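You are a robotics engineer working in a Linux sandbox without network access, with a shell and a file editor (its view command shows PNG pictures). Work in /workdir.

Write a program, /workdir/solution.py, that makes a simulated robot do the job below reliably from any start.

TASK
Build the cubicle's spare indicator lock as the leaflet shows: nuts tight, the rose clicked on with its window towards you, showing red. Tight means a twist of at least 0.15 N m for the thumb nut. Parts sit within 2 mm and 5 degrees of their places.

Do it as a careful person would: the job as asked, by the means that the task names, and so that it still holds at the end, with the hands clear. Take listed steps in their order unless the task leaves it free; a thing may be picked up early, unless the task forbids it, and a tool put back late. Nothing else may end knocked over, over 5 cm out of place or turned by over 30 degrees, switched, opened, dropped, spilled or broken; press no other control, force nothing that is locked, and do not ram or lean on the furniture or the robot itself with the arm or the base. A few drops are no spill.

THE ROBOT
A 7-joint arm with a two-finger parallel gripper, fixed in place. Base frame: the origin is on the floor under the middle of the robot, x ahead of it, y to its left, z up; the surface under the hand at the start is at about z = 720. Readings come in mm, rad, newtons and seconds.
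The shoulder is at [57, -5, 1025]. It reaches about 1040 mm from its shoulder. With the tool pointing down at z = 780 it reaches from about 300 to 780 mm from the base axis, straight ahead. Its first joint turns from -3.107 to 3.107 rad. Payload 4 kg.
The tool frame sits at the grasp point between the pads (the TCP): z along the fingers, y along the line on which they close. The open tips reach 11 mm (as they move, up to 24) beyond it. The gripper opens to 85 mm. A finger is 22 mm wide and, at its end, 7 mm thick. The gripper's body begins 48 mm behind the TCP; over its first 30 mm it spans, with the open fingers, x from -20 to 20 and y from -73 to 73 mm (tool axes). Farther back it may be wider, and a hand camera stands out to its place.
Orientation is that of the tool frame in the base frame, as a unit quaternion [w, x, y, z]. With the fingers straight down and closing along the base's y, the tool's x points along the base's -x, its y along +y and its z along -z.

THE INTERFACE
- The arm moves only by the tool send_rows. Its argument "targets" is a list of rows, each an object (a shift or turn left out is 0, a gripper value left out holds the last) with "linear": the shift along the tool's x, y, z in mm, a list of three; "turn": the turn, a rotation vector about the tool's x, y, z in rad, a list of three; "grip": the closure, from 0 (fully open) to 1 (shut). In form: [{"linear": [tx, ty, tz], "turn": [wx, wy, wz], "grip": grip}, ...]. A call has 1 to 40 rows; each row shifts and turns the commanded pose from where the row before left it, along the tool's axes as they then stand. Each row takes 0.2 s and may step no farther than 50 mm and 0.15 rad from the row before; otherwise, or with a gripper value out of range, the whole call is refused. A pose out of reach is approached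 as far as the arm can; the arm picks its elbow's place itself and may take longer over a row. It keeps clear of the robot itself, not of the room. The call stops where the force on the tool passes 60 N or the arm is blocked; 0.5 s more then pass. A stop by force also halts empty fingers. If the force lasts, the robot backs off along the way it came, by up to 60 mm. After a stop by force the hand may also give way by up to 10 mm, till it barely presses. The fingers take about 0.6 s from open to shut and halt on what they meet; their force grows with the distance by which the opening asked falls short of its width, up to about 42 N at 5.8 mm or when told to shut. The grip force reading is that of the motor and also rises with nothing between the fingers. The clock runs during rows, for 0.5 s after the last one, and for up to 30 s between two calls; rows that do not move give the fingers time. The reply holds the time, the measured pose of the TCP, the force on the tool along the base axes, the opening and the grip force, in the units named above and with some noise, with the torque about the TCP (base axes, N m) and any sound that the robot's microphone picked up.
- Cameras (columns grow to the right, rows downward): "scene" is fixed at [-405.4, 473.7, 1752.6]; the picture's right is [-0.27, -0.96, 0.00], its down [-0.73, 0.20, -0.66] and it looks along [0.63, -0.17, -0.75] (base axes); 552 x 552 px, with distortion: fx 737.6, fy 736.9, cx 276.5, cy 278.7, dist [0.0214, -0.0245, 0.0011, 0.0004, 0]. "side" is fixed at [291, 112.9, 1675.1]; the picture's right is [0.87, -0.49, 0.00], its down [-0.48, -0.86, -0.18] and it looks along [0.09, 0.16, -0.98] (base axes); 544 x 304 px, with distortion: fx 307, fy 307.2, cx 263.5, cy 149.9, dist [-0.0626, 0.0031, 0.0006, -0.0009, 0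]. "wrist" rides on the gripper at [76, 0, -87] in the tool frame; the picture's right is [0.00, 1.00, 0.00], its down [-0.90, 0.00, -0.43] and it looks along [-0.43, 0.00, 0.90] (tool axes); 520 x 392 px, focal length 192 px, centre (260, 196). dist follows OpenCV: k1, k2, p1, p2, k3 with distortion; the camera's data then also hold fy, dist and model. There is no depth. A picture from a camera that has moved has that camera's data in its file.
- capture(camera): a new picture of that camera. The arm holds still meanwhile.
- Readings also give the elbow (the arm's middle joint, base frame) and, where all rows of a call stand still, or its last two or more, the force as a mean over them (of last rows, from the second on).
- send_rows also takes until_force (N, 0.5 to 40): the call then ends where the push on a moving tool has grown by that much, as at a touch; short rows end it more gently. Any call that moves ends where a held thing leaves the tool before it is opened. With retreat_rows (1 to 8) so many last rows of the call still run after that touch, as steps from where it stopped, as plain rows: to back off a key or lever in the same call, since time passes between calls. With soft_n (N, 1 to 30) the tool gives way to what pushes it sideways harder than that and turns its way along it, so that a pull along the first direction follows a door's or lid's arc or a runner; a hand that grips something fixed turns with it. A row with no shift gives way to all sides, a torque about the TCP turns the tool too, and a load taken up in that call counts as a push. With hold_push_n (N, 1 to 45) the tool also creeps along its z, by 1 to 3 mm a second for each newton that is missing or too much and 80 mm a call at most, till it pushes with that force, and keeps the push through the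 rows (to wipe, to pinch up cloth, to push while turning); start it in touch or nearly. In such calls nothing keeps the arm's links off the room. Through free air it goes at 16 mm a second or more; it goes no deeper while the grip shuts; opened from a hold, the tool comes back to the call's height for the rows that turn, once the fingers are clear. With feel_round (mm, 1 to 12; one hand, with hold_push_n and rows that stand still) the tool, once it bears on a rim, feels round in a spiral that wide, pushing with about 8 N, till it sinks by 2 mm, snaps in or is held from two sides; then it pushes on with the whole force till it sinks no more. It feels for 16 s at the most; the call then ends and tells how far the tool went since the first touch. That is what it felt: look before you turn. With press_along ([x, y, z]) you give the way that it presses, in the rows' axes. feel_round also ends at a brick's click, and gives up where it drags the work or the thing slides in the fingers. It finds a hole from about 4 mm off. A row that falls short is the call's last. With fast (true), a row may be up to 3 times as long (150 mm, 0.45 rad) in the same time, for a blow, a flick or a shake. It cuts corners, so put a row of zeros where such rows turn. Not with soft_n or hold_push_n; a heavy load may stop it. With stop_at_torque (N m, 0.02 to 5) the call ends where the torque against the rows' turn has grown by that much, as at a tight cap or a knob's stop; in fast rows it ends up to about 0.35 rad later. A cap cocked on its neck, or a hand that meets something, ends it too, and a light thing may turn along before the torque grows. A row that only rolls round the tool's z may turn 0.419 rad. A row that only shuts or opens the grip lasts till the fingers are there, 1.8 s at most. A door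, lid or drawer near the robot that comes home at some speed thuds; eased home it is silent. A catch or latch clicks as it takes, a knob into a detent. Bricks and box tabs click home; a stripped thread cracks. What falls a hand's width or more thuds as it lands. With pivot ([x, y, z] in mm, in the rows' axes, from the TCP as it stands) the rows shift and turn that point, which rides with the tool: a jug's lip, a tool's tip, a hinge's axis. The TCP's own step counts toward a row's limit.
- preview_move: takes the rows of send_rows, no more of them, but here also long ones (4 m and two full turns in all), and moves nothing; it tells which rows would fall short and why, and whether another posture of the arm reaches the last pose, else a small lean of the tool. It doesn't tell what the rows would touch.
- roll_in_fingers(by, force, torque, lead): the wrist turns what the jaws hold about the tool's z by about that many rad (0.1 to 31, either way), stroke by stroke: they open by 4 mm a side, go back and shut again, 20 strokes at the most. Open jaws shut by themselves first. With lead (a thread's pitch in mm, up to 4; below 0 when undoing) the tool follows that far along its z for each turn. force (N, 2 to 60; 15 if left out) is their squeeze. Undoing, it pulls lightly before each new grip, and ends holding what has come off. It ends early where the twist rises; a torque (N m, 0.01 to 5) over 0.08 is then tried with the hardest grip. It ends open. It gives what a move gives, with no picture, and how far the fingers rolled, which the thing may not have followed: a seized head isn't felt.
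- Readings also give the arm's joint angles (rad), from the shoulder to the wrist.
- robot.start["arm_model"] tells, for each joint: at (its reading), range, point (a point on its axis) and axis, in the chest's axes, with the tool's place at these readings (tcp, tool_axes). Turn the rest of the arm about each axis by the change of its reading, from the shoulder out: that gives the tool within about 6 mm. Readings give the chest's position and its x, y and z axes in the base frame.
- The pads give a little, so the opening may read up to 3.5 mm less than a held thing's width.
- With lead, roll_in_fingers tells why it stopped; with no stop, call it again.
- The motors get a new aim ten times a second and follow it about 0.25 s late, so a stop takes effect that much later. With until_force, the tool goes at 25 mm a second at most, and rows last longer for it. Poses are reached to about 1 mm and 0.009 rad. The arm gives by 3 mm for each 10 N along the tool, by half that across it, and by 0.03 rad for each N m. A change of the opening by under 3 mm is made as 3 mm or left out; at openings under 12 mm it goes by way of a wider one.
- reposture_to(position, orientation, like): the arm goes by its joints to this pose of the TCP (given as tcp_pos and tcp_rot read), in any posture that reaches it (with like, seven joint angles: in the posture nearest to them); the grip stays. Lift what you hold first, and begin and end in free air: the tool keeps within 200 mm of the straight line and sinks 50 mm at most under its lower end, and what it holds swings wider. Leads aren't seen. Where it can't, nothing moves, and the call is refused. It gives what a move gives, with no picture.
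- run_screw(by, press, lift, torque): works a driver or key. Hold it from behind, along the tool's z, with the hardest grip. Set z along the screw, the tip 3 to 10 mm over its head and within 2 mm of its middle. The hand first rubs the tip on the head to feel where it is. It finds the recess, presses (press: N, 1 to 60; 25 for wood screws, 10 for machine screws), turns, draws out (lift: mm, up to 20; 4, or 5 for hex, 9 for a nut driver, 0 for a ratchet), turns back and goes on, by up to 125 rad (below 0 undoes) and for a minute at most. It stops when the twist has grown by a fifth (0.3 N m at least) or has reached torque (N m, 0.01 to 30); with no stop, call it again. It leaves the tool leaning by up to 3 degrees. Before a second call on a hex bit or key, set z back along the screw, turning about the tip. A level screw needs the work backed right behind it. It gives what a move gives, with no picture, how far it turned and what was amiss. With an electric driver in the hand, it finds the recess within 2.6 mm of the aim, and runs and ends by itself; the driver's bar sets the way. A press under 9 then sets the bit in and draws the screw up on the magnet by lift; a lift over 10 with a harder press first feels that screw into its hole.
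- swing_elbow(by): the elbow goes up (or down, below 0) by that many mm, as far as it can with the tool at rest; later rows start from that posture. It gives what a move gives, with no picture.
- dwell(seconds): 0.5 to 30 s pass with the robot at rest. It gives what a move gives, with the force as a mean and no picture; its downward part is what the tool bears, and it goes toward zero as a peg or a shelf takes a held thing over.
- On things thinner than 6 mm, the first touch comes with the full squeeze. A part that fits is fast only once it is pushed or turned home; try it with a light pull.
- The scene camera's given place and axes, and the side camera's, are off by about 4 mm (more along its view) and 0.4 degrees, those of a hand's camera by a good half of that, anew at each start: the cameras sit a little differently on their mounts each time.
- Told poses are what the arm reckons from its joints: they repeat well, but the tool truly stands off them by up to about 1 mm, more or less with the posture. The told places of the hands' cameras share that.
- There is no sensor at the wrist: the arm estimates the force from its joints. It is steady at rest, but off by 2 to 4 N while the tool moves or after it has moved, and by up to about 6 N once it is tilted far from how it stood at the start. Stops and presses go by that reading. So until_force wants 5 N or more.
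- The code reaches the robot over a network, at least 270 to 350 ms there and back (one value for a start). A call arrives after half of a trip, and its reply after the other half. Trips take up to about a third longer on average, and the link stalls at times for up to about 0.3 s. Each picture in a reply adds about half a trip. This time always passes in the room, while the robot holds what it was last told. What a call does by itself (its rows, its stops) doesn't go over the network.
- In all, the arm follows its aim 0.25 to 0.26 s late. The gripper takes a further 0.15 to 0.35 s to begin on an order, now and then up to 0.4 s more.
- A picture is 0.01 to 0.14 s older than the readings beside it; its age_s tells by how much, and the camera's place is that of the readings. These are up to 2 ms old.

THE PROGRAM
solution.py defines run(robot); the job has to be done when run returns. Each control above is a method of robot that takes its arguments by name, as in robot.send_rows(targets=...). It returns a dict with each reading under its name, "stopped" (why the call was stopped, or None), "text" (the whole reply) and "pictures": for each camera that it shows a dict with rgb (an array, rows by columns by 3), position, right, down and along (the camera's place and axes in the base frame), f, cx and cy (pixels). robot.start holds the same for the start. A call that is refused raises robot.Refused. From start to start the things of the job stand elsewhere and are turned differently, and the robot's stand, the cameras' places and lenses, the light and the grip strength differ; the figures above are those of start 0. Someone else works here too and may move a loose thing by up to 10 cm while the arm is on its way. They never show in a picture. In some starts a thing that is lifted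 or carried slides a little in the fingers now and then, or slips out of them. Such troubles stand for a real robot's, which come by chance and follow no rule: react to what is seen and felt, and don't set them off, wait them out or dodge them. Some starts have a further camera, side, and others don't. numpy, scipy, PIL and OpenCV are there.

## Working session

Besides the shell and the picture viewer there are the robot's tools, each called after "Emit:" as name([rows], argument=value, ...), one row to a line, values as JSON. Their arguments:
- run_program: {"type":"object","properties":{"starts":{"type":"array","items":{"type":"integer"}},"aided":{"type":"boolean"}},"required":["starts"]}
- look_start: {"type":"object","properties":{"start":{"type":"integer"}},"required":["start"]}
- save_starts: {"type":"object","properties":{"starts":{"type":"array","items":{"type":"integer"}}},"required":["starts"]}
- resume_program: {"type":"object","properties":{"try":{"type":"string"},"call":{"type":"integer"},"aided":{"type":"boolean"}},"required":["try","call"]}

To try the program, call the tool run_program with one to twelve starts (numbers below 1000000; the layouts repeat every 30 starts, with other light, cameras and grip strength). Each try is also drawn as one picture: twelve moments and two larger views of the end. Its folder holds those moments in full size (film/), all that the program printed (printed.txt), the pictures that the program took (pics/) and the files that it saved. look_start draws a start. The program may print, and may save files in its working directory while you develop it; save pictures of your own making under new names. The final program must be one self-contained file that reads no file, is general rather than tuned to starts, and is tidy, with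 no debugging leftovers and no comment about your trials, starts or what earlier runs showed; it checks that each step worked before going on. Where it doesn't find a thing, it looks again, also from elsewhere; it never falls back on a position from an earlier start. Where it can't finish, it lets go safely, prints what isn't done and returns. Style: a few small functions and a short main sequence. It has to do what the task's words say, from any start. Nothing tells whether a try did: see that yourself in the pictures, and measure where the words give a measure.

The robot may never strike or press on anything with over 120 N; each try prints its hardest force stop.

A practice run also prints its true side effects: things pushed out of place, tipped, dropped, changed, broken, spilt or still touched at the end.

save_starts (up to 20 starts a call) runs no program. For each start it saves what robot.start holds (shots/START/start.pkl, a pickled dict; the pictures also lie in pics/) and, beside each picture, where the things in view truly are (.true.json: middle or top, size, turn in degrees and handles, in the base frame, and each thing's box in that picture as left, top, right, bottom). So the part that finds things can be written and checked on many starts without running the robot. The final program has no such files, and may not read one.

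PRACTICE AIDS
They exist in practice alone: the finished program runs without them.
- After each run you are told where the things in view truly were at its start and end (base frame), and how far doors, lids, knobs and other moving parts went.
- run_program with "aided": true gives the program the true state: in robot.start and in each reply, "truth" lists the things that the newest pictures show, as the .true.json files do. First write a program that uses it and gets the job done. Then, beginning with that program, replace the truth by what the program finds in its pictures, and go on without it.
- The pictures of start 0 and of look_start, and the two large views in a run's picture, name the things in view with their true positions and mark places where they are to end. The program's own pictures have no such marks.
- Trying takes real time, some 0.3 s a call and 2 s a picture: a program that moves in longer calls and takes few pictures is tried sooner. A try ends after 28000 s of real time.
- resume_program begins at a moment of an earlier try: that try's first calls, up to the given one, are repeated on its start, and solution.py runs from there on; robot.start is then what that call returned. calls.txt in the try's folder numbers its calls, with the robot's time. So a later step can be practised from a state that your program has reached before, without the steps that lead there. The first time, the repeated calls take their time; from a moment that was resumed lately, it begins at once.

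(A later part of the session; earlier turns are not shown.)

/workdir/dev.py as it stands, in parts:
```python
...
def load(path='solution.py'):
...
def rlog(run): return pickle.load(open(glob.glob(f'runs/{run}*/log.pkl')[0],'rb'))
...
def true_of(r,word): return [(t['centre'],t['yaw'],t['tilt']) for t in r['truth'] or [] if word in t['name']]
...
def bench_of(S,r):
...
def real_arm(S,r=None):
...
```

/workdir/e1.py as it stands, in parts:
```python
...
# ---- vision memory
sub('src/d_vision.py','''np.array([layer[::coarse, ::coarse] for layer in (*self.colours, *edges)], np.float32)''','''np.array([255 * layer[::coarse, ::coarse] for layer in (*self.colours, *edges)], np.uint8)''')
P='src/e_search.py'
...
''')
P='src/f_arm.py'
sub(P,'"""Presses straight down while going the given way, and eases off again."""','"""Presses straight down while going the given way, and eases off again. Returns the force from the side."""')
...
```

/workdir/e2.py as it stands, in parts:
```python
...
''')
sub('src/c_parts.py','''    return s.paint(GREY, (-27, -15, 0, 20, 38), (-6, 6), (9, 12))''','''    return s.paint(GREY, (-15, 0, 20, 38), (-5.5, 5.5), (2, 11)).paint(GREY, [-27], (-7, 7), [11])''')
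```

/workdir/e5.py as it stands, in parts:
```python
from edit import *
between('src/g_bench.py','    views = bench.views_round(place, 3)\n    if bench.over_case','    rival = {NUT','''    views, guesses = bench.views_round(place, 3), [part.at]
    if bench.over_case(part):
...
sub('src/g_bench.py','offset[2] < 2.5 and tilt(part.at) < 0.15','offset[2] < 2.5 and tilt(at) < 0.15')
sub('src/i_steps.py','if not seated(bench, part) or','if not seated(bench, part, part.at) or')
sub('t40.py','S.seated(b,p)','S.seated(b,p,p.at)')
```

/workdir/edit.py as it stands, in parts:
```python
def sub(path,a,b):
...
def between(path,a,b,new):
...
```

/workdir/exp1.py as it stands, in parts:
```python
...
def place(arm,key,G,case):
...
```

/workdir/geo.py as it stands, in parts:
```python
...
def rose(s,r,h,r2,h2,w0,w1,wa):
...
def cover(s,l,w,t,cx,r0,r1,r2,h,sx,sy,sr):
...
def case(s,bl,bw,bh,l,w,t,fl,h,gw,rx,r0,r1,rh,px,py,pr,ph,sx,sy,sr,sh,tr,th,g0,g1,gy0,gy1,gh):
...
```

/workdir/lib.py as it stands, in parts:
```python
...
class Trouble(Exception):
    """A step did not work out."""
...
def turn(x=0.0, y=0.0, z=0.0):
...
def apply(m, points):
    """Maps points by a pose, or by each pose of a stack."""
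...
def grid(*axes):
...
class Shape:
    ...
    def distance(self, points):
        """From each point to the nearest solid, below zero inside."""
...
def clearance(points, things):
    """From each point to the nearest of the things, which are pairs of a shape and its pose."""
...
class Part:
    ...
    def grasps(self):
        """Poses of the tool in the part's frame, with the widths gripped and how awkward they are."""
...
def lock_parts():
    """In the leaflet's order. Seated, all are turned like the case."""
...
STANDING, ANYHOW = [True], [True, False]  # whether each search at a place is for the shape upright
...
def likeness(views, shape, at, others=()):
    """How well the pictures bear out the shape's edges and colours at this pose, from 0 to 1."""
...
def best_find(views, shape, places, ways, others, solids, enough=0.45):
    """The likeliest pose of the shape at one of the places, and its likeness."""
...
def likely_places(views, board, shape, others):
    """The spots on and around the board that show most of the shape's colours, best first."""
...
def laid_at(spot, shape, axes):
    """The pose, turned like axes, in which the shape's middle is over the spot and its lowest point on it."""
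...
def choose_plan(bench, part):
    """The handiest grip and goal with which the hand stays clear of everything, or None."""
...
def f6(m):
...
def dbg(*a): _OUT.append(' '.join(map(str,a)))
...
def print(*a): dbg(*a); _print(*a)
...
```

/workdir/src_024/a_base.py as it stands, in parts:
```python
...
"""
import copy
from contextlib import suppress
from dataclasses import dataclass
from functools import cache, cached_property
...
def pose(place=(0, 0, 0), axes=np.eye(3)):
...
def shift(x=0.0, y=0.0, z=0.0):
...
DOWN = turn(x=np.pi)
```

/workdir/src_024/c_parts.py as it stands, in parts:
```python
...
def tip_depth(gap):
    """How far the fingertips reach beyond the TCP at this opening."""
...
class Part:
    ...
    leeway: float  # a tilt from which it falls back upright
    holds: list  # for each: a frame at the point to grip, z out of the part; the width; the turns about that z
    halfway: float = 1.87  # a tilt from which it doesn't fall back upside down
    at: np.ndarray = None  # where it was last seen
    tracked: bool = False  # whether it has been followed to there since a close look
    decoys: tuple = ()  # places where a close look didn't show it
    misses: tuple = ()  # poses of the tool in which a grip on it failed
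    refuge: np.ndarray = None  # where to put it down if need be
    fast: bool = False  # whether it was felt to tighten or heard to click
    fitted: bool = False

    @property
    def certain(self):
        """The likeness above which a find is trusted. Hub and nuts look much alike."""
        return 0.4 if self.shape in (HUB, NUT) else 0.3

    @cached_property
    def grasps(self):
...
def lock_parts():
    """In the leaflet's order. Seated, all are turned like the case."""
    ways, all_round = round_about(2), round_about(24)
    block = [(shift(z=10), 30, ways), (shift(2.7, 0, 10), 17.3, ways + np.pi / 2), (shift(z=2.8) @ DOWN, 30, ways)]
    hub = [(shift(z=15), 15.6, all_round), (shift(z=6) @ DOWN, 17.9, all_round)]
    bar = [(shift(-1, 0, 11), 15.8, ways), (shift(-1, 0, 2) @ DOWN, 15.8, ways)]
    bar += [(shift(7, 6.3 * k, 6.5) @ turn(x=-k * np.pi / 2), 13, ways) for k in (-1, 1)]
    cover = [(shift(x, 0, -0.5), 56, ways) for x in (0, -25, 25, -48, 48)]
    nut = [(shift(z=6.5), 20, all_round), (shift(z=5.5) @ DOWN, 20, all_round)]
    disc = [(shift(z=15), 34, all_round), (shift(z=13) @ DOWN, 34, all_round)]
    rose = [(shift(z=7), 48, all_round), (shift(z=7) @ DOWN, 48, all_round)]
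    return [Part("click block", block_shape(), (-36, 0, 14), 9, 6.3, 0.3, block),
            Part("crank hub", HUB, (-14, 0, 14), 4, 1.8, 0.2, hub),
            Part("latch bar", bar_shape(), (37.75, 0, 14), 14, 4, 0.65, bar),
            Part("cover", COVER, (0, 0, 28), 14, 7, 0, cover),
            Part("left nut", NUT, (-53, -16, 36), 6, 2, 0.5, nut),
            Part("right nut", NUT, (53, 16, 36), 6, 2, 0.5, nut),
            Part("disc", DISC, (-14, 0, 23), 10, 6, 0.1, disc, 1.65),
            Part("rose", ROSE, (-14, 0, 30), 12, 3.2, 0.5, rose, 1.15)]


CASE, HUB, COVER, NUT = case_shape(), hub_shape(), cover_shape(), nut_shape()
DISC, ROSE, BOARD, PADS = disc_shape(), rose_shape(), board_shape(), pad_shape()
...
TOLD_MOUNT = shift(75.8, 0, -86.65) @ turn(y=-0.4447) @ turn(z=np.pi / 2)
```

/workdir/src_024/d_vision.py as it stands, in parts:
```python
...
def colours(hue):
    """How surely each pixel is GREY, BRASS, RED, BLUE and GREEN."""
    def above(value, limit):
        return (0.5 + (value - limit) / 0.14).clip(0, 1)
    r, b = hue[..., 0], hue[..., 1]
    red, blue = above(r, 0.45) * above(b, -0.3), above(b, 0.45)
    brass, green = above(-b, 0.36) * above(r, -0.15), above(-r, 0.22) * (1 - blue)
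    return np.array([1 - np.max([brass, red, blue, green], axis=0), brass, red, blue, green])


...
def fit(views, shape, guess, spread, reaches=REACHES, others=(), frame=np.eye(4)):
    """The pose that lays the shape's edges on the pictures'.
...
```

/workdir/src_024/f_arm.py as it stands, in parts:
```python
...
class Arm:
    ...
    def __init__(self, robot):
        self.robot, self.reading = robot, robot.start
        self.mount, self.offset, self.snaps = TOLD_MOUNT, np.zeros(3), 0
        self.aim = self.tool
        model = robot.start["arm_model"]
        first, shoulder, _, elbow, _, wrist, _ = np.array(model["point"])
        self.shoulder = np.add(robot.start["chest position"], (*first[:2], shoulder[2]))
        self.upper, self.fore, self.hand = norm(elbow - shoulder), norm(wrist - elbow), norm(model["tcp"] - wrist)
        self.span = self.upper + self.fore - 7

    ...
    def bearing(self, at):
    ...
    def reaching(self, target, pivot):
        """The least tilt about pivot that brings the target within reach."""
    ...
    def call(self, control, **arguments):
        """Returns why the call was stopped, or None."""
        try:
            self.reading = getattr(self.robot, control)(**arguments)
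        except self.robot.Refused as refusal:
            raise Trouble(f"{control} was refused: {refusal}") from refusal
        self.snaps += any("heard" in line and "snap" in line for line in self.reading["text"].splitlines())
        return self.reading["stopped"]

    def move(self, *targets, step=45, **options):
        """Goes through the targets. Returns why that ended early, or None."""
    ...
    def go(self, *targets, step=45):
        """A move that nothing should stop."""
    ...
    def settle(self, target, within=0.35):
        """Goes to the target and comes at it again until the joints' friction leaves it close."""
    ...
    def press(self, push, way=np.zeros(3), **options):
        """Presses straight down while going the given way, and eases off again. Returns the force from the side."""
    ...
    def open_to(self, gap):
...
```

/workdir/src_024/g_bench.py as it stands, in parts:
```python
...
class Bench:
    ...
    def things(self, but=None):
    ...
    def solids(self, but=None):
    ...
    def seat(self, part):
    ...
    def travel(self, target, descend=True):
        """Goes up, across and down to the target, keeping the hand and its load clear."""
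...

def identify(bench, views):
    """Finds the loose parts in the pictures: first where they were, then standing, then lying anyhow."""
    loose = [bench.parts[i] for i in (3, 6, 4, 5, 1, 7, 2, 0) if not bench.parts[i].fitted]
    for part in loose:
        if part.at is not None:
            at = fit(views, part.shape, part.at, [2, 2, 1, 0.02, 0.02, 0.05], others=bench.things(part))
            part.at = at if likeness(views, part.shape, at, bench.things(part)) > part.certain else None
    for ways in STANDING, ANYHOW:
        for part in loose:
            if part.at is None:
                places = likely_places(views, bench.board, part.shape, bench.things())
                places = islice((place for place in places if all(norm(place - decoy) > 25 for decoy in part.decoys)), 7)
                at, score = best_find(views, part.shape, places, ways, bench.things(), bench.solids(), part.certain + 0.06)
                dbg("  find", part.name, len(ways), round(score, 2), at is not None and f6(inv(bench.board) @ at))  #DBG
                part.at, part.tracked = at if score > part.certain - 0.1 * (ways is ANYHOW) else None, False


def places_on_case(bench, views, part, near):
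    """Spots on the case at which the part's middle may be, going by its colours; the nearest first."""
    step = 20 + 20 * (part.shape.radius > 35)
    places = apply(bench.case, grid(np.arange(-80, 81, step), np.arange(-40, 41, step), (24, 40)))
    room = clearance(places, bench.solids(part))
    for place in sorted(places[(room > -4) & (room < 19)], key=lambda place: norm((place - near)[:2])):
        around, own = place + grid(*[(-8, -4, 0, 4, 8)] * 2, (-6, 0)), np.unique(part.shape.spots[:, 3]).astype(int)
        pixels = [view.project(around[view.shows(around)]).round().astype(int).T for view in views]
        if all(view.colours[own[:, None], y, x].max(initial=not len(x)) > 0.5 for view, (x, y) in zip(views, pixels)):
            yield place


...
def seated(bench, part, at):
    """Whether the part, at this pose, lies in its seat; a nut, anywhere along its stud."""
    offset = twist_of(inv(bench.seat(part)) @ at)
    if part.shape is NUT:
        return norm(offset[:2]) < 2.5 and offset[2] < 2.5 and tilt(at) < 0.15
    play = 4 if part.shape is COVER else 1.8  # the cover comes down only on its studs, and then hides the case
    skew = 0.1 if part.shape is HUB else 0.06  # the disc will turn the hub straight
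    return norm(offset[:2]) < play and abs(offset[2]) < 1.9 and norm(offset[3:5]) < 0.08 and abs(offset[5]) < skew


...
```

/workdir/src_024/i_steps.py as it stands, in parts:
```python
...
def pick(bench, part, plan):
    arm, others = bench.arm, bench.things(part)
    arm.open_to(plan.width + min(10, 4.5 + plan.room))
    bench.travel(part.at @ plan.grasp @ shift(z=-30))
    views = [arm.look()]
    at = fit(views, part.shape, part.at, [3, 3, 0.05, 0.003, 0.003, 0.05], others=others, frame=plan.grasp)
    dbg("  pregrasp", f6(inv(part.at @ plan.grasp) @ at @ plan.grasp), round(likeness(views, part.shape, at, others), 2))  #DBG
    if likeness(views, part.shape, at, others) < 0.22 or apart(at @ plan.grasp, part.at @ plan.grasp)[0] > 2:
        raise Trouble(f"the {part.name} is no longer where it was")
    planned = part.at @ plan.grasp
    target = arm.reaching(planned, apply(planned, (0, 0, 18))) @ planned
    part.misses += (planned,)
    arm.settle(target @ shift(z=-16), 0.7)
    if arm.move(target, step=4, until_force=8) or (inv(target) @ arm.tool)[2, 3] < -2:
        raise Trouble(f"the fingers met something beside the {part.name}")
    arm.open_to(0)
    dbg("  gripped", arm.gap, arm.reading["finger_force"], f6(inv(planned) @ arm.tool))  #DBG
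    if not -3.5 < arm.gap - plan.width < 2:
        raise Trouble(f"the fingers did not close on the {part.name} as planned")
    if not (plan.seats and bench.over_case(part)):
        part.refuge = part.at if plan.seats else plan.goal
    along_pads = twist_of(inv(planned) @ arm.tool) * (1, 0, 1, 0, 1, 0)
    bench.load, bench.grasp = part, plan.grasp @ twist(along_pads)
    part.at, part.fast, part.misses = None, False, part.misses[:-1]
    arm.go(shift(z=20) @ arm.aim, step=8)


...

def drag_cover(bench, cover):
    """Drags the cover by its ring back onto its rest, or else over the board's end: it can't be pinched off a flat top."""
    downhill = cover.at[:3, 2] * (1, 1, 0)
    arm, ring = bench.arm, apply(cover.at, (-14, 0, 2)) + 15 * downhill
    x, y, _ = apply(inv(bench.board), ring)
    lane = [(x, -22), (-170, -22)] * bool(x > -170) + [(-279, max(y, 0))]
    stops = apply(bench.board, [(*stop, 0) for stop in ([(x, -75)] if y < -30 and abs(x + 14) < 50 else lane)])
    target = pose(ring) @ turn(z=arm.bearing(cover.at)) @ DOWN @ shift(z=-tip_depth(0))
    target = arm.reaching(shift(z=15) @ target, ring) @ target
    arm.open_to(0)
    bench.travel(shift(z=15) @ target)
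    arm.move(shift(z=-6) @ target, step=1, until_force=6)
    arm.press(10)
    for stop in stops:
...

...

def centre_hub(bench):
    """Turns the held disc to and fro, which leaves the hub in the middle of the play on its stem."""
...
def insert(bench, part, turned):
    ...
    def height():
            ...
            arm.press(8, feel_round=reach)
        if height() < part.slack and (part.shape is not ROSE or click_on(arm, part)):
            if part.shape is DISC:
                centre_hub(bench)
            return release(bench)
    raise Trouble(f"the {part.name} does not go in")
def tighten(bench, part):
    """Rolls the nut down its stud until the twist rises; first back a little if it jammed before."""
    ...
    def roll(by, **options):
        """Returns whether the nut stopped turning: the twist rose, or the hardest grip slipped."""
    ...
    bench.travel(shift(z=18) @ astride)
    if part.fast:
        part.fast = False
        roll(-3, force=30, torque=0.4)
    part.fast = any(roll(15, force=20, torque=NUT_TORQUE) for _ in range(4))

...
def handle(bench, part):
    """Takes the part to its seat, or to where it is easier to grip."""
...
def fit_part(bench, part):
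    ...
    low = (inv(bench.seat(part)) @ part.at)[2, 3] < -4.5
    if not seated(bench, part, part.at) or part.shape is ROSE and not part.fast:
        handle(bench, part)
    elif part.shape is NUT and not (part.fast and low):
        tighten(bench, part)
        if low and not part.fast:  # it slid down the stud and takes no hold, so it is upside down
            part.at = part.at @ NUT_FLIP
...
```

```bash
cd /workdir && export OMP_NUM_THREADS=1 OPENBLAS_NUM_THREADS=1 && python - <<'E'
from edit import *
sub('src/d_vision.py','''    r, b = hue[..., 0], hue[..., 1]
''','''    r, b, glare = hue[..., 0], hue[..., 1], ((hue[..., 2] - 4.95) / 0.35).clip(0, 1)
''')
sub('src/d_vision.py','above(-b, 0.36) *','above(-b, 0.36 - 0.27 * glare) *')
between('src/g_bench.py','def identify','def places_on_case','''def seek(bench, views, part, ways):
    """The likeliest pose of a loose part in the pictures of the board, and its likeness."""
    places = likely_places(views, bench.board, part.shape, bench.things())
    places = islice((place for place in places if all(norm(place - decoy) > 25 for decoy in part.decoys)), 7)
    at, score = best_find(views, part.shape, places, ways, bench.things(), bench.solids(), part.certain + 0.06)
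    dbg("  find", part.name, len(ways), round(score, 2), at is not None and f6(inv(bench.board) @ at))  #DBG
    return at, score


def identify(bench, views):
    """Finds the loose parts in the pictures: first where they were, then standing, then lying anyhow."""
    loose = [bench.parts[i] for i in (3, 6, 4, 5, 1, 7, 2, 0) if not bench.parts[i].fitted]
    for part in loose:
        if part.at is not None:
            at = fit(views, part.shape, part.at, [2, 2, 1, 0.02, 0.02, 0.05], others=bench.things(part))
            part.at = at if likeness(views, part.shape, at, bench.things(part)) > part.certain else None
    for ways, part in product((STANDING, ANYHOW), loose):
        if part.at is None:
            at, score = seek(bench, views, part, ways)
            part.at, part.tracked = at if score > part.certain - 0.1 * (ways is ANYHOW) else None, False


''')
sub('src/g_bench.py','''    if part.at is None:
        part.decoys = ()
        raise Trouble(f"the {part.name} is not to be seen")
''','''    if part.at is None:  # even a faint likeness is then worth a close look
        at, score = seek(bench, views, part, ANYHOW)
        if score < 0.12:
            part.decoys = ()
            raise Trouble(f"the {part.name} is not to be seen")
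        part.at = at
''')
E
./mk.sh lib.py tail.py; python t43.py 024_start149:60 | cut -c1-140; python - <<'E'
from dev import *
print([true_of(r,'block') for r in rlog('024_start123')][-1])
E
cat > t52.py <<'E'
"""share of poses on the case floor with a plan"""
from dev import *
import time
S=load('lib.py'); L=rlog('024_start145'); r=[r for r in L if 'examine' in r['tag']][0]; rng=np.random.default_rng(int(sys.argv[1]))
for i,name,R in (0,'up',S.turn()),(0,'side',S.turn(y=-np.pi/2)),(1,'up',S.turn()),(1,'side',S.turn(x=np.pi/2)):
    res=[]; t=time.time()
    while len(res)<8:
        b=bench_of(S,r); b.arm=real_arm(S); p=b.parts[i]
        for q in b.parts[:i]: q.at,q.fitted=b.seat(q),True
        xy=rng.uniform((-62,-25),(62,25)); p.at=S.laid_at(S.apply(b.case,(*xy,14.05)),p.shape,(b.case@S.turn(z=rng.uniform(0,7))@R)[:3,:3])
        cells=p.shape.middle+S.grid(*[np.linspace(-1,1,25)*p.shape.radius]*3); cells=cells[p.shape.distance(cells)<0]
        if S.clearance(S.apply(p.at,cells),b.solids(p)).min()<0: continue
        res.append((xy.round().astype(int).tolist(),S.choose_plan(b,p) is not None))
    print(p.name,name,res,round(time.time()-t))
E
python t52.py 1 > o1.txt & python t52.py 2 > o2.txt; wait; cat o1.txt o2.txt | sed 's/True/Y/g; s/False/-/g; s/, / /g'
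```

```text
the crank hub is not where it was
024_start149:60 crank hub true [-252.  -55.   10.] 0 21s
  find left nut 1 0.68 [-139.8, -29.9, -0.4, 0.1, -0.1, 17.0]
  find crank hub 1 0.45 [-250.5, -50.0, -1.0, 0.4, -0.3, -108.2]
  examine crank hub 0 False
maxrss 228
[([594.0, 335.0, 749.0], 131.0, 180)]
click block up [([41 -5] Y) ([-44 16] -) ([49 -4] -) ([-49 7] -) ([42 -5] Y) ([48 -9] -) ([46 -4] Y) ([41 -16] -)] 209
click block side [([51 1] -) ([-3 15] Y) ([49 -4] -) ([4 -7] -) ([36 9] -) ([36 0] Y) ([11 0] -) ([54 -3] Y)] 69
crank hub up [([-8 -11] Y) ([-14 11] Y) ([37 -8] Y) ([5 6] Y) ([56 -1] Y) ([-4 9] Y) ([5 8] Y) ([7 9] Y)] 69
crank hub side [([45 -5] -) ([60 1] -) ([15 -3] -) ([44 -9] -) ([38 -3] Y) ([36 5] -) ([10 2] -) ([2 4] -)] 123
click block up [([41 0] Y) ([15 0] Y) ([14 -11] Y) ([40 2] Y) ([37 6] Y) ([42 -8] Y) ([-47 16] -) ([-2 8] Y)] 78
click block side [([7 7] -) ([46 -4] -) ([-46 5] -) ([47 -3] -) ([9 -3] -) ([-16 17] -) ([3 -17] -) ([41 1] -)] 78
crank hub up [([45 -2] Y) ([-1 9] Y) ([5 9] Y) ([7 -5] Y) ([6 2] Y) ([3 -5] Y) ([37 3] Y) ([-16 10] Y)] 49
crank hub side [([53 -4] -) ([20 -5] Y) ([61 -6] -) ([50 -2] Y) ([40 -11] Y) ([10 -4] Y) ([47 0] Y) ([48 -10] -)] 96
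```

```bash
cd /workdir && export OMP_NUM_THREADS=1 OPENBLAS_NUM_THREADS=1 && python - <<'E'
from edit import *
sub('src/c_parts.py','''    block = [(shift(z=10), 30, ways), (shift(2.7, 0, 10), 17.3, ways + np.pi / 2), (shift(z=2.8) @ DOWN, 30, ways)]
''','''    block = [(shift(z=10), 30, ways), (shift(2.7, 0, 10), 17.3, ways + np.pi / 2)]
    block += [(shift(z=12.8) @ DOWN @ frame, width, yaws) for frame, width, yaws in block]
    block += [(shift(3 * k, 0, 6.4) @ turn(y=k * np.pi / 2), 12.8, ways + np.pi / 2) for k in (-1, 1)]
''')
sub('src/c_parts.py','    fast: bool = False  # whether it was felt to tighten or heard to click\n','    tight: bool = False  # whether it was felt to tighten\n')
sub('src/f_arm.py','self.mount, self.offset, self.snaps = TOLD_MOUNT, np.zeros(3), 0\n','self.mount, self.offset = TOLD_MOUNT, np.zeros(3)\n        self.clicked = False  # whether a catch was heard to snap in, and not to pop out since\n')
sub('src/f_arm.py','''        self.snaps += any("heard" in line and "snap" in line for line in self.reading["text"].splitlines())
''','''        for sound in re.findall("snap|pop", " ".join(re.findall("heard.*", self.reading["text"]))):
            self.clicked = sound == "snap"
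''')
sub('src/a_base.py','import copy\n','import copy\nimport re\n')
sub('src/i_steps.py','part.at, part.fast, part.misses = None, False, part.misses[:-1]','part.at, part.tight, part.misses = None, False, part.misses[:-1]')
between('src/i_steps.py','def drag_cover','def centre_hub','''def touch(bench, place):
    """Sets the shut fingers down on whatever is at place."""
    arm = bench.arm
    target = pose(place) @ turn(z=arm.bearing(pose(place))) @ DOWN @ shift(z=-tip_depth(0))
    target = arm.reaching(shift(z=15) @ target, place) @ target
    arm.open_to(0)
    bench.travel(shift(z=15) @ target)
    arm.settle(shift(z=15) @ target, 0.7)
    arm.move(shift(z=-6) @ target, step=1, until_force=6)


def drag_cover(bench, cover):
    """Drags the cover by its ring back onto its rest, or else over the board's end: it can't be pinched off a flat top."""
    arm, ring, downhill = bench.arm, apply(cover.at, (-14, 0, 2)), cover.at[:3, 2] * (1, 1, 0)
    x, y, _ = apply(inv(bench.board), ring)
    lane = [(x, -22), (-170, -22)] * bool(x > -170) + [(-279, max(y, 0))]
    stops = apply(bench.board, [(*stop, 0) for stop in ([(x, -75)] if y < -30 and abs(x + 14) < 50 else lane)])
    touch(bench, ring + 15 * downhill)
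    arm.press(10)
    for stop in stops:
        way = (stop - apply(cover.at, (-14, 0, 2))) * (1, 1, 0)
        for _ in range(count := int(norm(way) / 25) + 1):
            cover.at = pose(way / count) @ cover.at
            if arm.press(10, way / count) > 12:
                raise Trouble("the cover has caught on something")
    arm.go(shift(z=30) @ arm.aim, step=8)


def click_on(bench, rose):
    """Presses the rose home with the fingertips."""
    touch(bench, apply(rose.at, (0, 0, 14)))
    bench.arm.press(35)
    bench.arm.go(shift(z=25) @ bench.arm.aim, step=8)
    if not bench.arm.clicked:
        handle(bench, rose)


''')
sub('src/i_steps.py','''        if height() < part.slack and (part.shape is not ROSE or click_on(arm, part)):
            if part.shape is DISC:
                centre_hub(bench)
''','''        if height() < part.slack:
            if part.shape is DISC:
                centre_hub(bench)
''')
sub('src/i_steps.py','''    if part.fast:
        part.fast = False
        roll(-3, force=30, torque=0.4)
    part.fast = any(''','''    if part.tight:
        part.tight = False
        roll(-3, force=30, torque=0.4)
    part.tight = any(''')
sub('src/i_steps.py','''    if not seated(bench, part, part.at) or part.shape is ROSE and not part.fast:
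        handle(bench, part)
    elif part.shape is NUT and not (part.fast and low):
        tighten(bench, part)
        if low and not part.fast:''','''    if not seated(bench, part, part.at):
        handle(bench, part)
    elif part.shape is ROSE and not bench.arm.clicked:
        click_on(bench, part)
    elif part.shape is NUT and not (part.tight and low):
        tighten(bench, part)
        if low and not part.tight:''')
sub('src/g_bench.py','''    return norm(offset[:2]) < play and abs(offset[2]) < 1.9 and''','''    rise = part.slack if part.shape is ROSE else 1.9  # the rose is pressed home afterwards
    return norm(offset[:2]) < play and -1.9 < offset[2] < rise and''')
E
grep -n "fast\|snaps" src/*.py; grep -h "sits rose" runs/017*/dbg.txt runs/024*/dbg.txt | cut -c1-70; grep -h -B4 "heard: snap" runs/017*/dbg.txt runs/024*/dbg.txt | grep lowered
```

```text
  sits rose [0.1, 0.1, 0.4, 0.1, -0.2, -0.1] 0.65 0.65
  sits rose [-0.0, -0.3, 0.2, -0.7, -0.1, 0.3] 0.62 0.61
  sits rose [0.1, -0.0, 0.6, -0.3, -0.4, 0.3] 0.49 0.49
  sits rose [0.2, 0.0, 0.8, -0.1, -0.3, 0.3] 0.71 0.66
  sits rose [0.0, 0.0, 0.3, 0.2, -0.0, 0.2] 0.6 0.59
  sits rose [0.2, 0.1, 0.7, 0.0, -0.3, -0.0] 0.61 0.61
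  sits rose [0.2, 0.1, 0.5, 0.1, -0.3, 0.0] 0.66 0.66
  sits rose [0.1, -0.1, -0.3, -0.3, -0.4, -0.1] 0.69 0.69
  sits rose [0.2, -0.1, 0.5, 0.3, 0.1, -1.0] 0.51 0.51
  sits rose [-0.1, -0.0, 0.4, 0.0, -0.0, 0.3] 0.64 0.62
  sits rose [0.1, -0.2, -0.2, -0.4, -0.2, -0.2] 0.65 0.65
  sits rose [0.0, 0.0, 0.5, -0.0, -0.1, -0.6] 0.61 0.61
  sits rose [0.2, 0.1, 0.3, 0.1, -0.4, -0.6] 0.58 0.58
  sits rose [0.1, 0.2, 0.6, 0.5, -0.2, 0.1] 0.51 0.51
  sits rose [0.2, 0.0, 1.4, 0.5, 0.6, -2.4] 0.52 0.52
  sits rose [-0.1, -0.1, 0.0, -0.5, -0.1, -0.3] 0.65 0.65
  sits rose [0.1, 0.1, 0.8, 0.2, -0.1, -1.0] 0.56 0.56
  sits rose [-0.0, 0.0, 0.4, -0.2, 0.1, 0.0] 0.57 0.57
  lowered [0.3, 0.4, 1.5, -0.1, -0.1, 0.3] [1.2, 0.0, 4.0] False
  lowered [-0.0, 0.2, 1.2, -0.0, -0.2, 0.3] [-0.4, 0.4, 1.8] True
  lowered [0.1, 0.7, 2.0, 0.2, -0.3, -0.0] [-4.3, 0.2, 7.4] False
  lowered [0.5, 0.4, 1.3, 0.4, -0.1, -0.1] [-0.5, 0.9, 1.7] True
  lowered [0.3, 0.4, 1.3, 0.2, 0.1, 0.1] [-1.5, -2.1, 7.1] False
  lowered [-0.1, 0.5, 1.6, -0.0, -0.1, -0.1] [-2.2, -0.8, 2.0] True
  lowered [0.1, 0.7, 0.7, 0.0, -0.2, -0.5] [-1.6, -1.6, 5.2] False
  lowered [0.1, 0.3, 1.3, -0.0, 0.0, 0.1] [-1.9, -2.7, 5.8] False
  lowered [0.2, 0.4, 2.8, 0.2, -0.1, -0.1] [-0.3, 1.1, 1.5] True
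  lowered [-0.4, 0.1, 0.5, 0.0, 0.2, 0.5] [-4.1, -0.6, 5.7] False
  lowered [0.2, -0.1, 1.5, -0.4, 0.1, -0.3] [3.2, -0.1, 1.1] True
  lowered [-0.0, 0.3, 1.9, -0.0, 0.0, -0.4] [0.0, 0.2, 1.1] True
  lowered [-0.2, 0.3, 1.3, -0.2, 0.2, 0.2] [-3.2, -1.3, 6.1] False
  lowered [0.2, 0.3, 1.5, 0.0, -0.1, -0.0] [-1.7, -1.1, 4.1] False
  lowered [-0.1, 0.1, 1.6, 0.2, -0.0, -0.0] [-0.9, 0.9, 5.1] False
  lowered [-0.1, 0.5, 1.1, 1.6, -0.3, 0.1] [-3.1, 0.6, 6.8] False
  lowered [-0.2, 0.4, 1.5, -0.1, 0.1, 0.2] [-1.5, -1.5, 4.2] False
  lowered [0.1, 0.5, 1.6, 0.2, -0.1, 0.2] [0.2, -2.0, 5.4] False
```

```bash
cd /workdir && sed -i 's/bench.arm.press(35)/bench.arm.press(33)/' src/i_steps.py && ./mk.sh lib.py tail.py && cp lib.py solution.py && python -c "
from dev import *; S=load('lib.py'); print(len(S.lock_parts()[0].grasps[0]))" && cp -r src src_025; (while true; do free -m | awk '/Mem/{print $3}'; sleep 20; done > mem.txt 2>&1 &) 
```

```text
10260
```

Emit:
run_program(starts=[141,149,150,152,154,156,157,160,161,162,170,176], aided=true)

```text
start 141: the program ran to its end; ended at 643 s after 211 calls; force stops 0; side effects: none; picture: runs/025_start141/film.png
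truly, at the start (base frame, mm): click block middle [297.0, 523.0, 735.0], turned -91.0 degrees; crank hub middle [307.0, 591.0, 738.0], turned -154.0 degrees; sliding latch bar middle [432.0, 527.0, 736.0], turned 76.0 degrees; cover plate middle [474.0, 354.0, 739.0], turned -45.0 degrees; red and blue indicator disc middle [354.0, 450.0, 738.0], turned -55.0 degrees; thumb nut middle [557.0, 301.0, 735.0], turned -167.0 degrees; thumb nut middle [524.0, 274.0, 735.0], turned -21.0 degrees; window rose middle [742.0, 282.0, 736.0], turned -158.0 degrees; green work board middle [527.0, 407.0, 730.0], turned -45.0 degrees; lock case middle [562.0, 442.0, 750.0], turned -45.0 degrees
truly, at the end (base frame, mm): click block middle [539.0, 465.0, 749.0], turned -44.0 degrees; crank hub middle [557.0, 448.0, 752.0], turned -46.0 degrees; sliding latch bar middle [490.0, 487.0, 747.0], turned 32.0 degrees; cover plate middle [474.0, 354.0, 739.0], turned -45.0 degrees; red and blue indicator disc middle [354.0, 450.0, 738.0], turned -55.0 degrees; thumb nut middle [557.0, 301.0, 735.0], turned -167.0 degrees; thumb nut middle [524.0, 274.0, 735.0], turned -21.0 degrees; window rose middle [742.0, 282.0, 736.0], turned -158.0 degrees; lock case middle [562.0, 442.0, 750.0], turned -45.0 degrees; green work board middle [527.0, 407.0, 730.0], turned -45.0 degrees; lock leaflet middle [693.0, 573.0, 853.0], turned -45.0 degrees
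Trouble: the move ended early: stopped in row 11: the held thing left the tool; the commanded pose is now the measured one.
Trouble: the fingers met something beside the latch bar.
Trouble: the fingers met something beside the latch bar.
Trouble: the fingers met something beside the latch bar.
Trouble: the fingers met something beside the latch bar.
Trouble: the fingers met something beside the latch bar.
Not fitted: latch bar, cover, left nut, right nut, disc, rose.
real 1372 cpu 313 pics 67

start 149: the program ran to its end; ended at 1118 s after 347 calls; force stops 0; side effects: none; picture: runs/025_start149/film.png
truly, at the start (base frame, mm): click block middle [264.0, 386.0, 735.0], turned 104.0 degrees; crank hub middle [238.0, 475.0, 738.0], turned -152.0 degrees; sliding latch bar middle [354.0, 495.0, 736.0], turned -35.0 degrees; cover plate middle [403.0, 283.0, 739.0], turned -45.0 degrees; red and blue indicator disc middle [482.0, 130.0, 738.0], turned 2.0 degrees; thumb nut middle [595.0, 236.0, 735.0], turned -138.0 degrees; thumb nut middle [318.0, 330.0, 735.0], turned 13.0 degrees; window rose middle [659.0, 253.0, 736.0], turned -61.0 degrees
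truly, at the end (base frame, mm): click block middle [468.0, 395.0, 749.0], turned -44.0 degrees; crank hub middle [486.0, 378.0, 752.0], turned -45.0 degrees; sliding latch bar middle [519.0, 345.0, 750.0], turned -45.0 degrees; cover plate middle [492.0, 372.0, 759.0], turned -45.0 degrees; red and blue indicator disc middle [482.0, 382.0, 761.0], turned -45.0 degrees; thumb nut middle [540.0, 346.0, 765.0], turned 37.0 degrees; thumb nut middle [443.0, 398.0, 765.0], turned 178.0 degrees; window rose middle [482.0, 382.0, 766.0], turned -45.0 degrees; lock case middle [492.0, 372.0, 750.0], turned -45.0 degrees; green work board middle [456.0, 336.0, 730.0], turned -45.0 degrees; lock leaflet middle [622.0, 502.0, 853.0], turned -45.0 degrees
The lock is assembled.
real 1500 cpu 187 pics 89

start 150: the program ran to its end; ended at 1135 s after 356 calls; force stops 0; side effects: none; picture: runs/025_start150/film.png
truly, at the start (base frame, mm): click block middle [564.0, 341.0, 735.0], turned -56.0 degrees; crank hub middle [176.0, 469.0, 738.0], turned 157.0 degrees; sliding latch bar middle [344.0, 476.0, 736.0], turned -116.0 degrees; cover plate middle [368.0, 318.0, 739.0], turned -45.0 degrees; red and blue indicator disc middle [448.0, 144.0, 729.0], turned 164.0 degrees; thumb nut middle [486.0, 249.0, 735.0], turned -132.0 degrees; thumb nut middle [530.0, 133.0, 735.0], turned -64.0 degrees; window rose middle [550.0, 226.0, 736.0], turned 126.0 degrees; green work board middle [421.0, 371.0, 730.0], turned -45.0 degrees; lock case middle [456.0, 407.0, 750.0], turned -45.0 degrees
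truly, at the end (base frame, mm): click block middle [433.0, 430.0, 749.0], turned -45.0 degrees; crank hub middle [451.0, 412.0, 752.0], turned -45.0 degrees; sliding latch bar middle [483.0, 379.0, 750.0], turned -45.0 degrees; cover plate middle [457.0, 407.0, 759.0], turned -45.0 degrees; red and blue indicator disc middle [446.0, 417.0, 761.0], turned -46.0 degrees; thumb nut middle [505.0, 380.0, 765.0], turned 24.0 degrees; thumb nut middle [407.0, 433.0, 765.0], turned -1.0 degrees; window rose middle [447.0, 417.0, 766.0], turned -47.0 degrees; lock case middle [456.0, 406.0, 750.0], turned -45.0 degrees; green work board middle [421.0, 371.0, 730.0], turned -45.0 degrees; lock leaflet middle [587.0, 537.0, 853.0], turned -45.0 degrees
The lock is assembled.
real 1428 cpu 166 pics 89

start 152: the program ran to its end; ended at 1395 s after 478 calls; force stops 0; side effects: none; picture: runs/025_start152/film.png
truly, at the start (base frame, mm): click block middle [314.0, 416.0, 735.0], turned 49.0 degrees; crank hub middle [372.0, 330.0, 738.0], turned 157.0 degrees; sliding latch bar middle [387.0, 405.0, 736.0], turned 132.0 degrees; cover plate middle [474.0, 283.0, 739.0], turned -45.0 degrees; red and blue indicator disc middle [434.0, 232.0, 729.0], turned 54.0 degrees; thumb nut middle [561.0, 275.0, 735.0], turned 125.0 degrees; thumb nut middle [677.0, 175.0, 735.0], turned -130.0 degrees; window rose middle [630.0, 51.0, 734.0], turned -13.0 degrees; green work board middle [527.0, 336.0, 730.0], turned -45.0 degrees; lock case middle [562.0, 371.0, 750.0], turned -45.0 degrees; lock leaflet middle [693.0, 502.0, 853.0], turned -45.0 degrees
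truly, at the end (base frame, mm): click block middle [539.0, 395.0, 749.0], turned -45.0 degrees; crank hub middle [557.0, 377.0, 752.0], turned -42.0 degrees; sliding latch bar middle [588.0, 345.0, 750.0], turned -45.0 degrees; cover plate middle [563.0, 371.0, 759.0], turned -44.0 degrees; red and blue indicator disc middle [552.0, 381.0, 761.0], turned -44.0 degrees; thumb nut middle [513.0, 397.0, 765.0], turned -74.0 degrees; thumb nut middle [611.0, 345.0, 765.0], turned 3.0 degrees; window rose middle [553.0, 381.0, 766.0], turned -45.0 degrees; lock case middle [562.0, 371.0, 750.0], turned -45.0 degrees; green work board middle [527.0, 336.0, 730.0], turned -45.0 degrees; lock leaflet middle [693.0, 502.0, 853.0], turned -45.0 degrees
Trouble: the click block has slid in the fingers.
Trouble: the move ended early: stopped in row 3: the held thing left the tool; the commanded pose is now the measured one.
The lock is assembled.
real 1688 cpu 230 pics 118

start 154: the program ran to its end; ended at 1619 s after 533 calls; force stops 0; side effects: none; picture: runs/025_start154/film.png
truly, at the start (base frame, mm): click block middle [291.0, 599.0, 735.0], turned -33.0 degrees; crank hub middle [215.0, 463.0, 738.0], turned 66.0 degrees; sliding latch bar middle [298.0, 473.0, 736.0], turned 117.0 degrees; cover plate middle [368.0, 318.0, 739.0], turned -45.0 degrees; red and blue indicator disc middle [426.0, 229.0, 738.0], turned -138.0 degrees; thumb nut middle [514.0, 78.0, 731.0], turned 56.0 degrees; thumb nut middle [482.0, 171.0, 735.0], turned -98.0 degrees; window rose middle [588.0, 215.0, 736.0], turned 174.0 degrees
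truly, at the end (base frame, mm): click block middle [433.0, 430.0, 749.0], turned -46.0 degrees; crank hub middle [451.0, 413.0, 752.0], turned -46.0 degrees; sliding latch bar middle [483.0, 380.0, 750.0], turned -46.0 degrees; cover plate middle [457.0, 407.0, 759.0], turned -45.0 degrees; red and blue indicator disc middle [446.0, 417.0, 761.0], turned -46.0 degrees; thumb nut middle [505.0, 381.0, 765.0], turned 57.0 degrees; thumb nut middle [407.0, 433.0, 765.0], turned 57.0 degrees; window rose middle [447.0, 417.0, 766.0], turned -45.0 degrees; lock case middle [456.0, 407.0, 750.0], turned -45.0 degrees; green work board middle [421.0, 371.0, 730.0], turned -45.0 degrees; lock leaflet middle [606.0, 523.0, 853.0], turned -46.0 degrees
Trouble: the move ended early: stopped in row 10: the held thing left the tool; the commanded pose is now the measured one.
Trouble: the rose has slid in the fingers.
The lock is assembled.
real 2156 cpu 404 pics 126

start 156: the program ran to its end; ended at 1360 s after 431 calls; force stops 0; side effects: none; picture: runs/025_start156/film.png
truly, at the start (base frame, mm): click block middle [247.0, 411.0, 735.0], turned 109.0 degrees; crank hub middle [321.0, 254.0, 727.0], turned -34.0 degrees; sliding latch bar middle [352.0, 506.0, 736.0], turned -86.0 degrees; cover plate middle [368.0, 318.0, 739.0], turned -45.0 degrees; red and blue indicator disc middle [401.0, 210.0, 738.0], turned 58.0 degrees; thumb nut middle [195.0, 416.0, 735.0], turned -132.0 degrees; thumb nut middle [448.0, 255.0, 735.0], turned 101.0 degrees; window rose middle [593.0, 336.0, 736.0], turned -47.0 degrees; green work board middle [421.0, 371.0, 730.0], turned -45.0 degrees; lock case middle [456.0, 407.0, 750.0], turned -45.0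 degrees
truly, at the end (base frame, mm): click block middle [433.0, 429.0, 749.0], turned -45.0 degrees; crank hub middle [450.0, 412.0, 752.0], turned -45.0 degrees; sliding latch bar middle [483.0, 380.0, 750.0], turned -45.0 degrees; cover plate middle [456.0, 406.0, 759.0], turned -45.0 degrees; red and blue indicator disc middle [446.0, 416.0, 761.0], turned -46.0 degrees; thumb nut middle [407.0, 433.0, 765.0], turned 147.0 degrees; thumb nut middle [505.0, 380.0, 765.0], turned -95.0 degrees; window rose middle [446.0, 416.0, 766.0], turned -45.0 degrees; lock case middle [456.0, 406.0, 750.0], turned -45.0 degrees; green work board middle [421.0, 371.0, 730.0], turned -45.0 degrees; lock leaflet middle [587.0, 537.0, 853.0], turned -45.0 degrees
Trouble: the fingers met something beside the crank hub.
Trouble: the fingers met something beside the crank hub.
The lock is assembled.
real 1818 cpu 298 pics 105

start 157: the program ran to its end; ended at 1166 s after 354 calls; force stops 0; side effects: none; picture: runs/025_start157/film.png
truly, at the start (base frame, mm): click block middle [419.0, 495.0, 735.0], turned -88.0 degrees; crank hub middle [564.0, 466.0, 738.0], turned 69.0 degrees; sliding latch bar middle [465.0, 440.0, 736.0], turned -139.0 degrees; cover plate middle [544.0, 283.0, 739.0], turned -45.0 degrees; red and blue indicator disc middle [450.0, 344.0, 738.0], turned -57.0 degrees; thumb nut middle [588.0, 159.0, 735.0], turned 114.0 degrees; thumb nut middle [685.0, 199.0, 735.0], turned 83.0 degrees; window rose middle [677.0, 74.0, 736.0], turned 48.0 degrees; green work board middle [597.0, 336.0, 730.0], turned -45.0 degrees
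truly, at the end (base frame, mm): click block middle [610.0, 395.0, 749.0], turned -44.0 degrees; crank hub middle [628.0, 377.0, 752.0], turned -42.0 degrees; sliding latch bar middle [660.0, 345.0, 750.0], turned -44.0 degrees; cover plate middle [633.0, 371.0, 759.0], turned -44.0 degrees; red and blue indicator disc middle [623.0, 381.0, 761.0], turned -43.0 degrees; thumb nut middle [584.0, 397.0, 765.0], turned -88.0 degrees; thumb nut middle [682.0, 345.0, 765.0], turned 7.0 degrees; window rose middle [623.0, 381.0, 766.0], turned -44.0 degrees; lock case middle [633.0, 371.0, 750.0], turned -45.0 degrees; green work board middle [598.0, 336.0, 730.0], turned -45.0 degrees; lock leaflet middle [763.0, 502.0, 853.0], turned -45.0 degrees
The lock is assembled.
real 1682 cpu 247 pics 89

start 160: the program ran to its end; ended at 1127 s after 353 calls; force stops 0; side effects: none; picture: runs/025_start160/film.png
truly, at the start (base frame, mm): click block middle [321.0, 511.0, 735.0], turned -64.0 degrees; crank hub middle [324.0, 385.0, 738.0], turned -165.0 degrees; sliding latch bar middle [389.0, 460.0, 736.0], turned -35.0 degrees; cover plate middle [438.0, 248.0, 739.0], turned -45.0 degrees; red and blue indicator disc middle [435.0, 489.0, 738.0], turned 59.0 degrees; thumb nut middle [481.0, 160.0, 735.0], turned 126.0 degrees; thumb nut middle [542.0, 183.0, 735.0], turned -179.0 degrees; window rose middle [600.0, 161.0, 736.0], turned 58.0 degrees; green work board middle [491.0, 301.0, 730.0], turned -45.0 degrees; lock case middle [527.0, 336.0, 750.0], turned -45.0 degrees
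truly, at the end (base frame, mm): click block middle [503.0, 360.0, 749.0], turned -45.0 degrees; crank hub middle [521.0, 341.0, 752.0], turned -43.0 degrees; sliding latch bar middle [553.0, 310.0, 750.0], turned -45.0 degrees; cover plate middle [526.0, 336.0, 759.0], turned -45.0 degrees; red and blue indicator disc middle [516.0, 346.0, 761.0], turned -46.0 degrees; thumb nut middle [478.0, 362.0, 765.0], turned 92.0 degrees; thumb nut middle [575.0, 310.0, 765.0], turned 37.0 degrees; window rose middle [516.0, 346.0, 766.0], turned -45.0 degrees; lock case middle [527.0, 336.0, 750.0], turned -45.0 degrees; green work board middle [491.0, 301.0, 730.0], turned -45.0 degrees; lock leaflet middle [657.0, 467.0, 853.0], turned -45.0 degrees
The lock is assembled.
real 1475 cpu 187 pics 89

start 161: the program ran to its end; ended at 1499 s after 433 calls; force stops 0; side effects: none; picture: runs/025_start161/film.png
truly, at the start (base frame, mm): click block middle [285.0, 375.0, 732.0], turned 82.0 degrees; crank hub middle [143.0, 502.0, 734.0], turned -74.0 degrees; sliding latch bar middle [381.0, 537.0, 736.0], turned -14.0 degrees; cover plate middle [403.0, 354.0, 739.0], turned -45.0 degrees; red and blue indicator disc middle [547.0, 281.0, 738.0], turned 51.0 degrees; thumb nut middle [605.0, 386.0, 735.0], turned -6.0 degrees; thumb nut middle [547.0, 160.0, 735.0], turned 87.0 degrees; window rose middle [655.0, 339.0, 736.0], turned -72.0 degrees; green work board middle [456.0, 407.0, 730.0], turned -45.0 degrees; lock case middle [491.0, 442.0, 750.0], turned -45.0 degrees
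truly, at the end (base frame, mm): click block middle [468.0, 466.0, 749.0], turned -45.0 degrees; crank hub middle [486.0, 448.0, 752.0], turned -45.0 degrees; sliding latch bar middle [518.0, 416.0, 750.0], turned -45.0 degrees; cover plate middle [492.0, 442.0, 759.0], turned -45.0 degrees; red and blue indicator disc middle [482.0, 452.0, 761.0], turned -45.0 degrees; thumb nut middle [541.0, 416.0, 765.0], turned -90.0 degrees; thumb nut middle [443.0, 468.0, 765.0], turned -127.0 degrees; window rose middle [482.0, 452.0, 766.0], turned -44.0 degrees; lock case middle [492.0, 442.0, 750.0], turned -45.0 degrees; green work board middle [456.0, 407.0, 730.0], turned -45.0 degrees; lock leaflet middle [620.0, 582.0, 853.0], turned -45.0 degrees
The lock is assembled.
real 1924 cpu 318 pics 102

start 162: the program ran to its end; ended at 1219 s after 382 calls; force stops 0; side effects: none; picture: runs/025_start162/film.png
truly, at the start (base frame, mm): click block middle [487.0, 193.0, 735.0], turned -77.0 degrees; crank hub middle [334.0, 546.0, 738.0], turned -23.0 degrees; sliding latch bar middle [416.0, 529.0, 736.0], turned -106.0 degrees; cover plate middle [438.0, 318.0, 739.0], turned -45.0 degrees; red and blue indicator disc middle [570.0, 81.0, 729.0], turned -77.0 degrees; thumb nut middle [379.0, 400.0, 735.0], turned -135.0 degrees; thumb nut middle [539.0, 181.0, 735.0], turned -7.0 degrees; window rose middle [650.0, 263.0, 736.0], turned 173.0 degrees; green work board middle [491.0, 371.0, 730.0], turned -45.0 degrees; lock case middle [527.0, 407.0, 750.0], turned -45.0 degrees
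truly, at the end (base frame, mm): click block middle [504.0, 431.0, 749.0], turned -45.0 degrees; sliding latch bar middle [554.0, 380.0, 750.0], turned -45.0 degrees; cover plate middle [528.0, 407.0, 759.0], turned -45.0 degrees; red and blue indicator disc middle [517.0, 417.0, 761.0], turned -46.0 degrees; thumb nut middle [576.0, 381.0, 765.0], turned 48.0 degrees; thumb nut middle [478.0, 433.0, 765.0], turned -71.0 degrees; window rose middle [518.0, 417.0, 766.0], turned -45.0 degrees; lock case middle [527.0, 407.0, 750.0], turned -45.0 degrees; green work board middle [492.0, 371.0, 730.0], turned -45.0 degrees; lock leaflet middle [720.0, 475.0, 853.0], turned -45.0 degrees
The lock is assembled.
real 1644 cpu 218 pics 93

start 170: the program ran to its end; ended at 1325 s after 414 calls; force stops 0; side effects: none; picture: runs/025_start170/film.png
truly, at the start (base frame, mm): click block middle [155.0, 531.0, 726.0], turned 133.0 degrees; crank hub middle [109.0, 401.0, 729.0], turned -9.0 degrees; sliding latch bar middle [295.0, 431.0, 736.0], turned 20.0 degrees; cover plate middle [332.0, 283.0, 739.0], turned -45.0 degrees; red and blue indicator disc middle [489.0, 43.0, 738.0], turned 79.0 degrees; thumb nut middle [347.0, 173.0, 731.0], turned 115.0 degrees; thumb nut middle [450.0, 166.0, 735.0], turned 89.0 degrees; window rose middle [492.0, 233.0, 736.0], turned 78.0 degrees; green work board middle [385.0, 336.0, 730.0], turned -45.0 degrees; lock case middle [421.0, 371.0, 750.0], turned -45.0 degrees; lock leaflet middle [551.0, 502.0, 853.0], turned -45.0 degrees
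truly, at the end (base frame, mm): click block middle [398.0, 395.0, 749.0], turned -44.0 degrees; crank hub middle [416.0, 376.0, 752.0], turned -46.0 degrees; sliding latch bar middle [448.0, 343.0, 750.0], turned -45.0 degrees; cover plate middle [422.0, 371.0, 759.0], turned -45.0 degrees; red and blue indicator disc middle [412.0, 380.0, 761.0], turned -45.0 degrees; thumb nut middle [470.0, 344.0, 765.0], turned 144.0 degrees; thumb nut middle [373.0, 397.0, 765.0], turned -152.0 degrees; window rose middle [412.0, 381.0, 766.0], turned -45.0 degrees; lock case middle [421.0, 371.0, 750.0], turned -45.0 degrees; green work board middle [386.0, 336.0, 730.0], turned -45.0 degrees; lock leaflet middle [551.0, 502.0, 853.0], turned -45.0 degrees
The lock is assembled.
real 1868 cpu 307 pics 97

start 176: the program ran to its end; ended at 1477 s after 437 calls; force stops 0; side effects: none; picture: runs/025_start176/film.png
truly, at the start (base frame, mm): click block middle [421.0, 306.0, 735.0], turned -2.0 degrees; crank hub middle [351.0, 291.0, 727.0], turned -25.0 degrees; sliding latch bar middle [460.0, 460.0, 736.0], turned -35.0 degrees; cover plate middle [509.0, 248.0, 739.0], turned -45.0 degrees; red and blue indicator disc middle [646.0, 210.0, 738.0], turned -126.0 degrees; thumb nut middle [578.0, 182.0, 735.0], turned -21.0 degrees; thumb nut middle [594.0, 245.0, 735.0], turned -36.0 degrees; window rose middle [730.0, 144.0, 736.0], turned -98.0 degrees
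truly, at the end (base frame, mm): click block middle [575.0, 360.0, 749.0], turned -45.0 degrees; crank hub middle [592.0, 342.0, 752.0], turned -45.0 degrees; sliding latch bar middle [625.0, 310.0, 750.0], turned -46.0 degrees; cover plate middle [598.0, 336.0, 759.0], turned -45.0 degrees; red and blue indicator disc middle [588.0, 346.0, 761.0], turned -45.0 degrees; thumb nut middle [647.0, 310.0, 765.0], turned 96.0 degrees; thumb nut middle [549.0, 363.0, 765.0], turned 10.0 degrees; window rose middle [589.0, 346.0, 766.0], turned -45.0 degrees; lock case middle [598.0, 336.0, 750.0], turned -45.0 degrees; green work board middle [562.0, 301.0, 730.0], turned -45.0 degrees; lock leaflet middle [728.0, 467.0, 853.0], turned -45.0 degrees
Trouble: the fingers met something beside the crank hub.
The lock is assembled.
real 2004 cpu 359 pics 105
```

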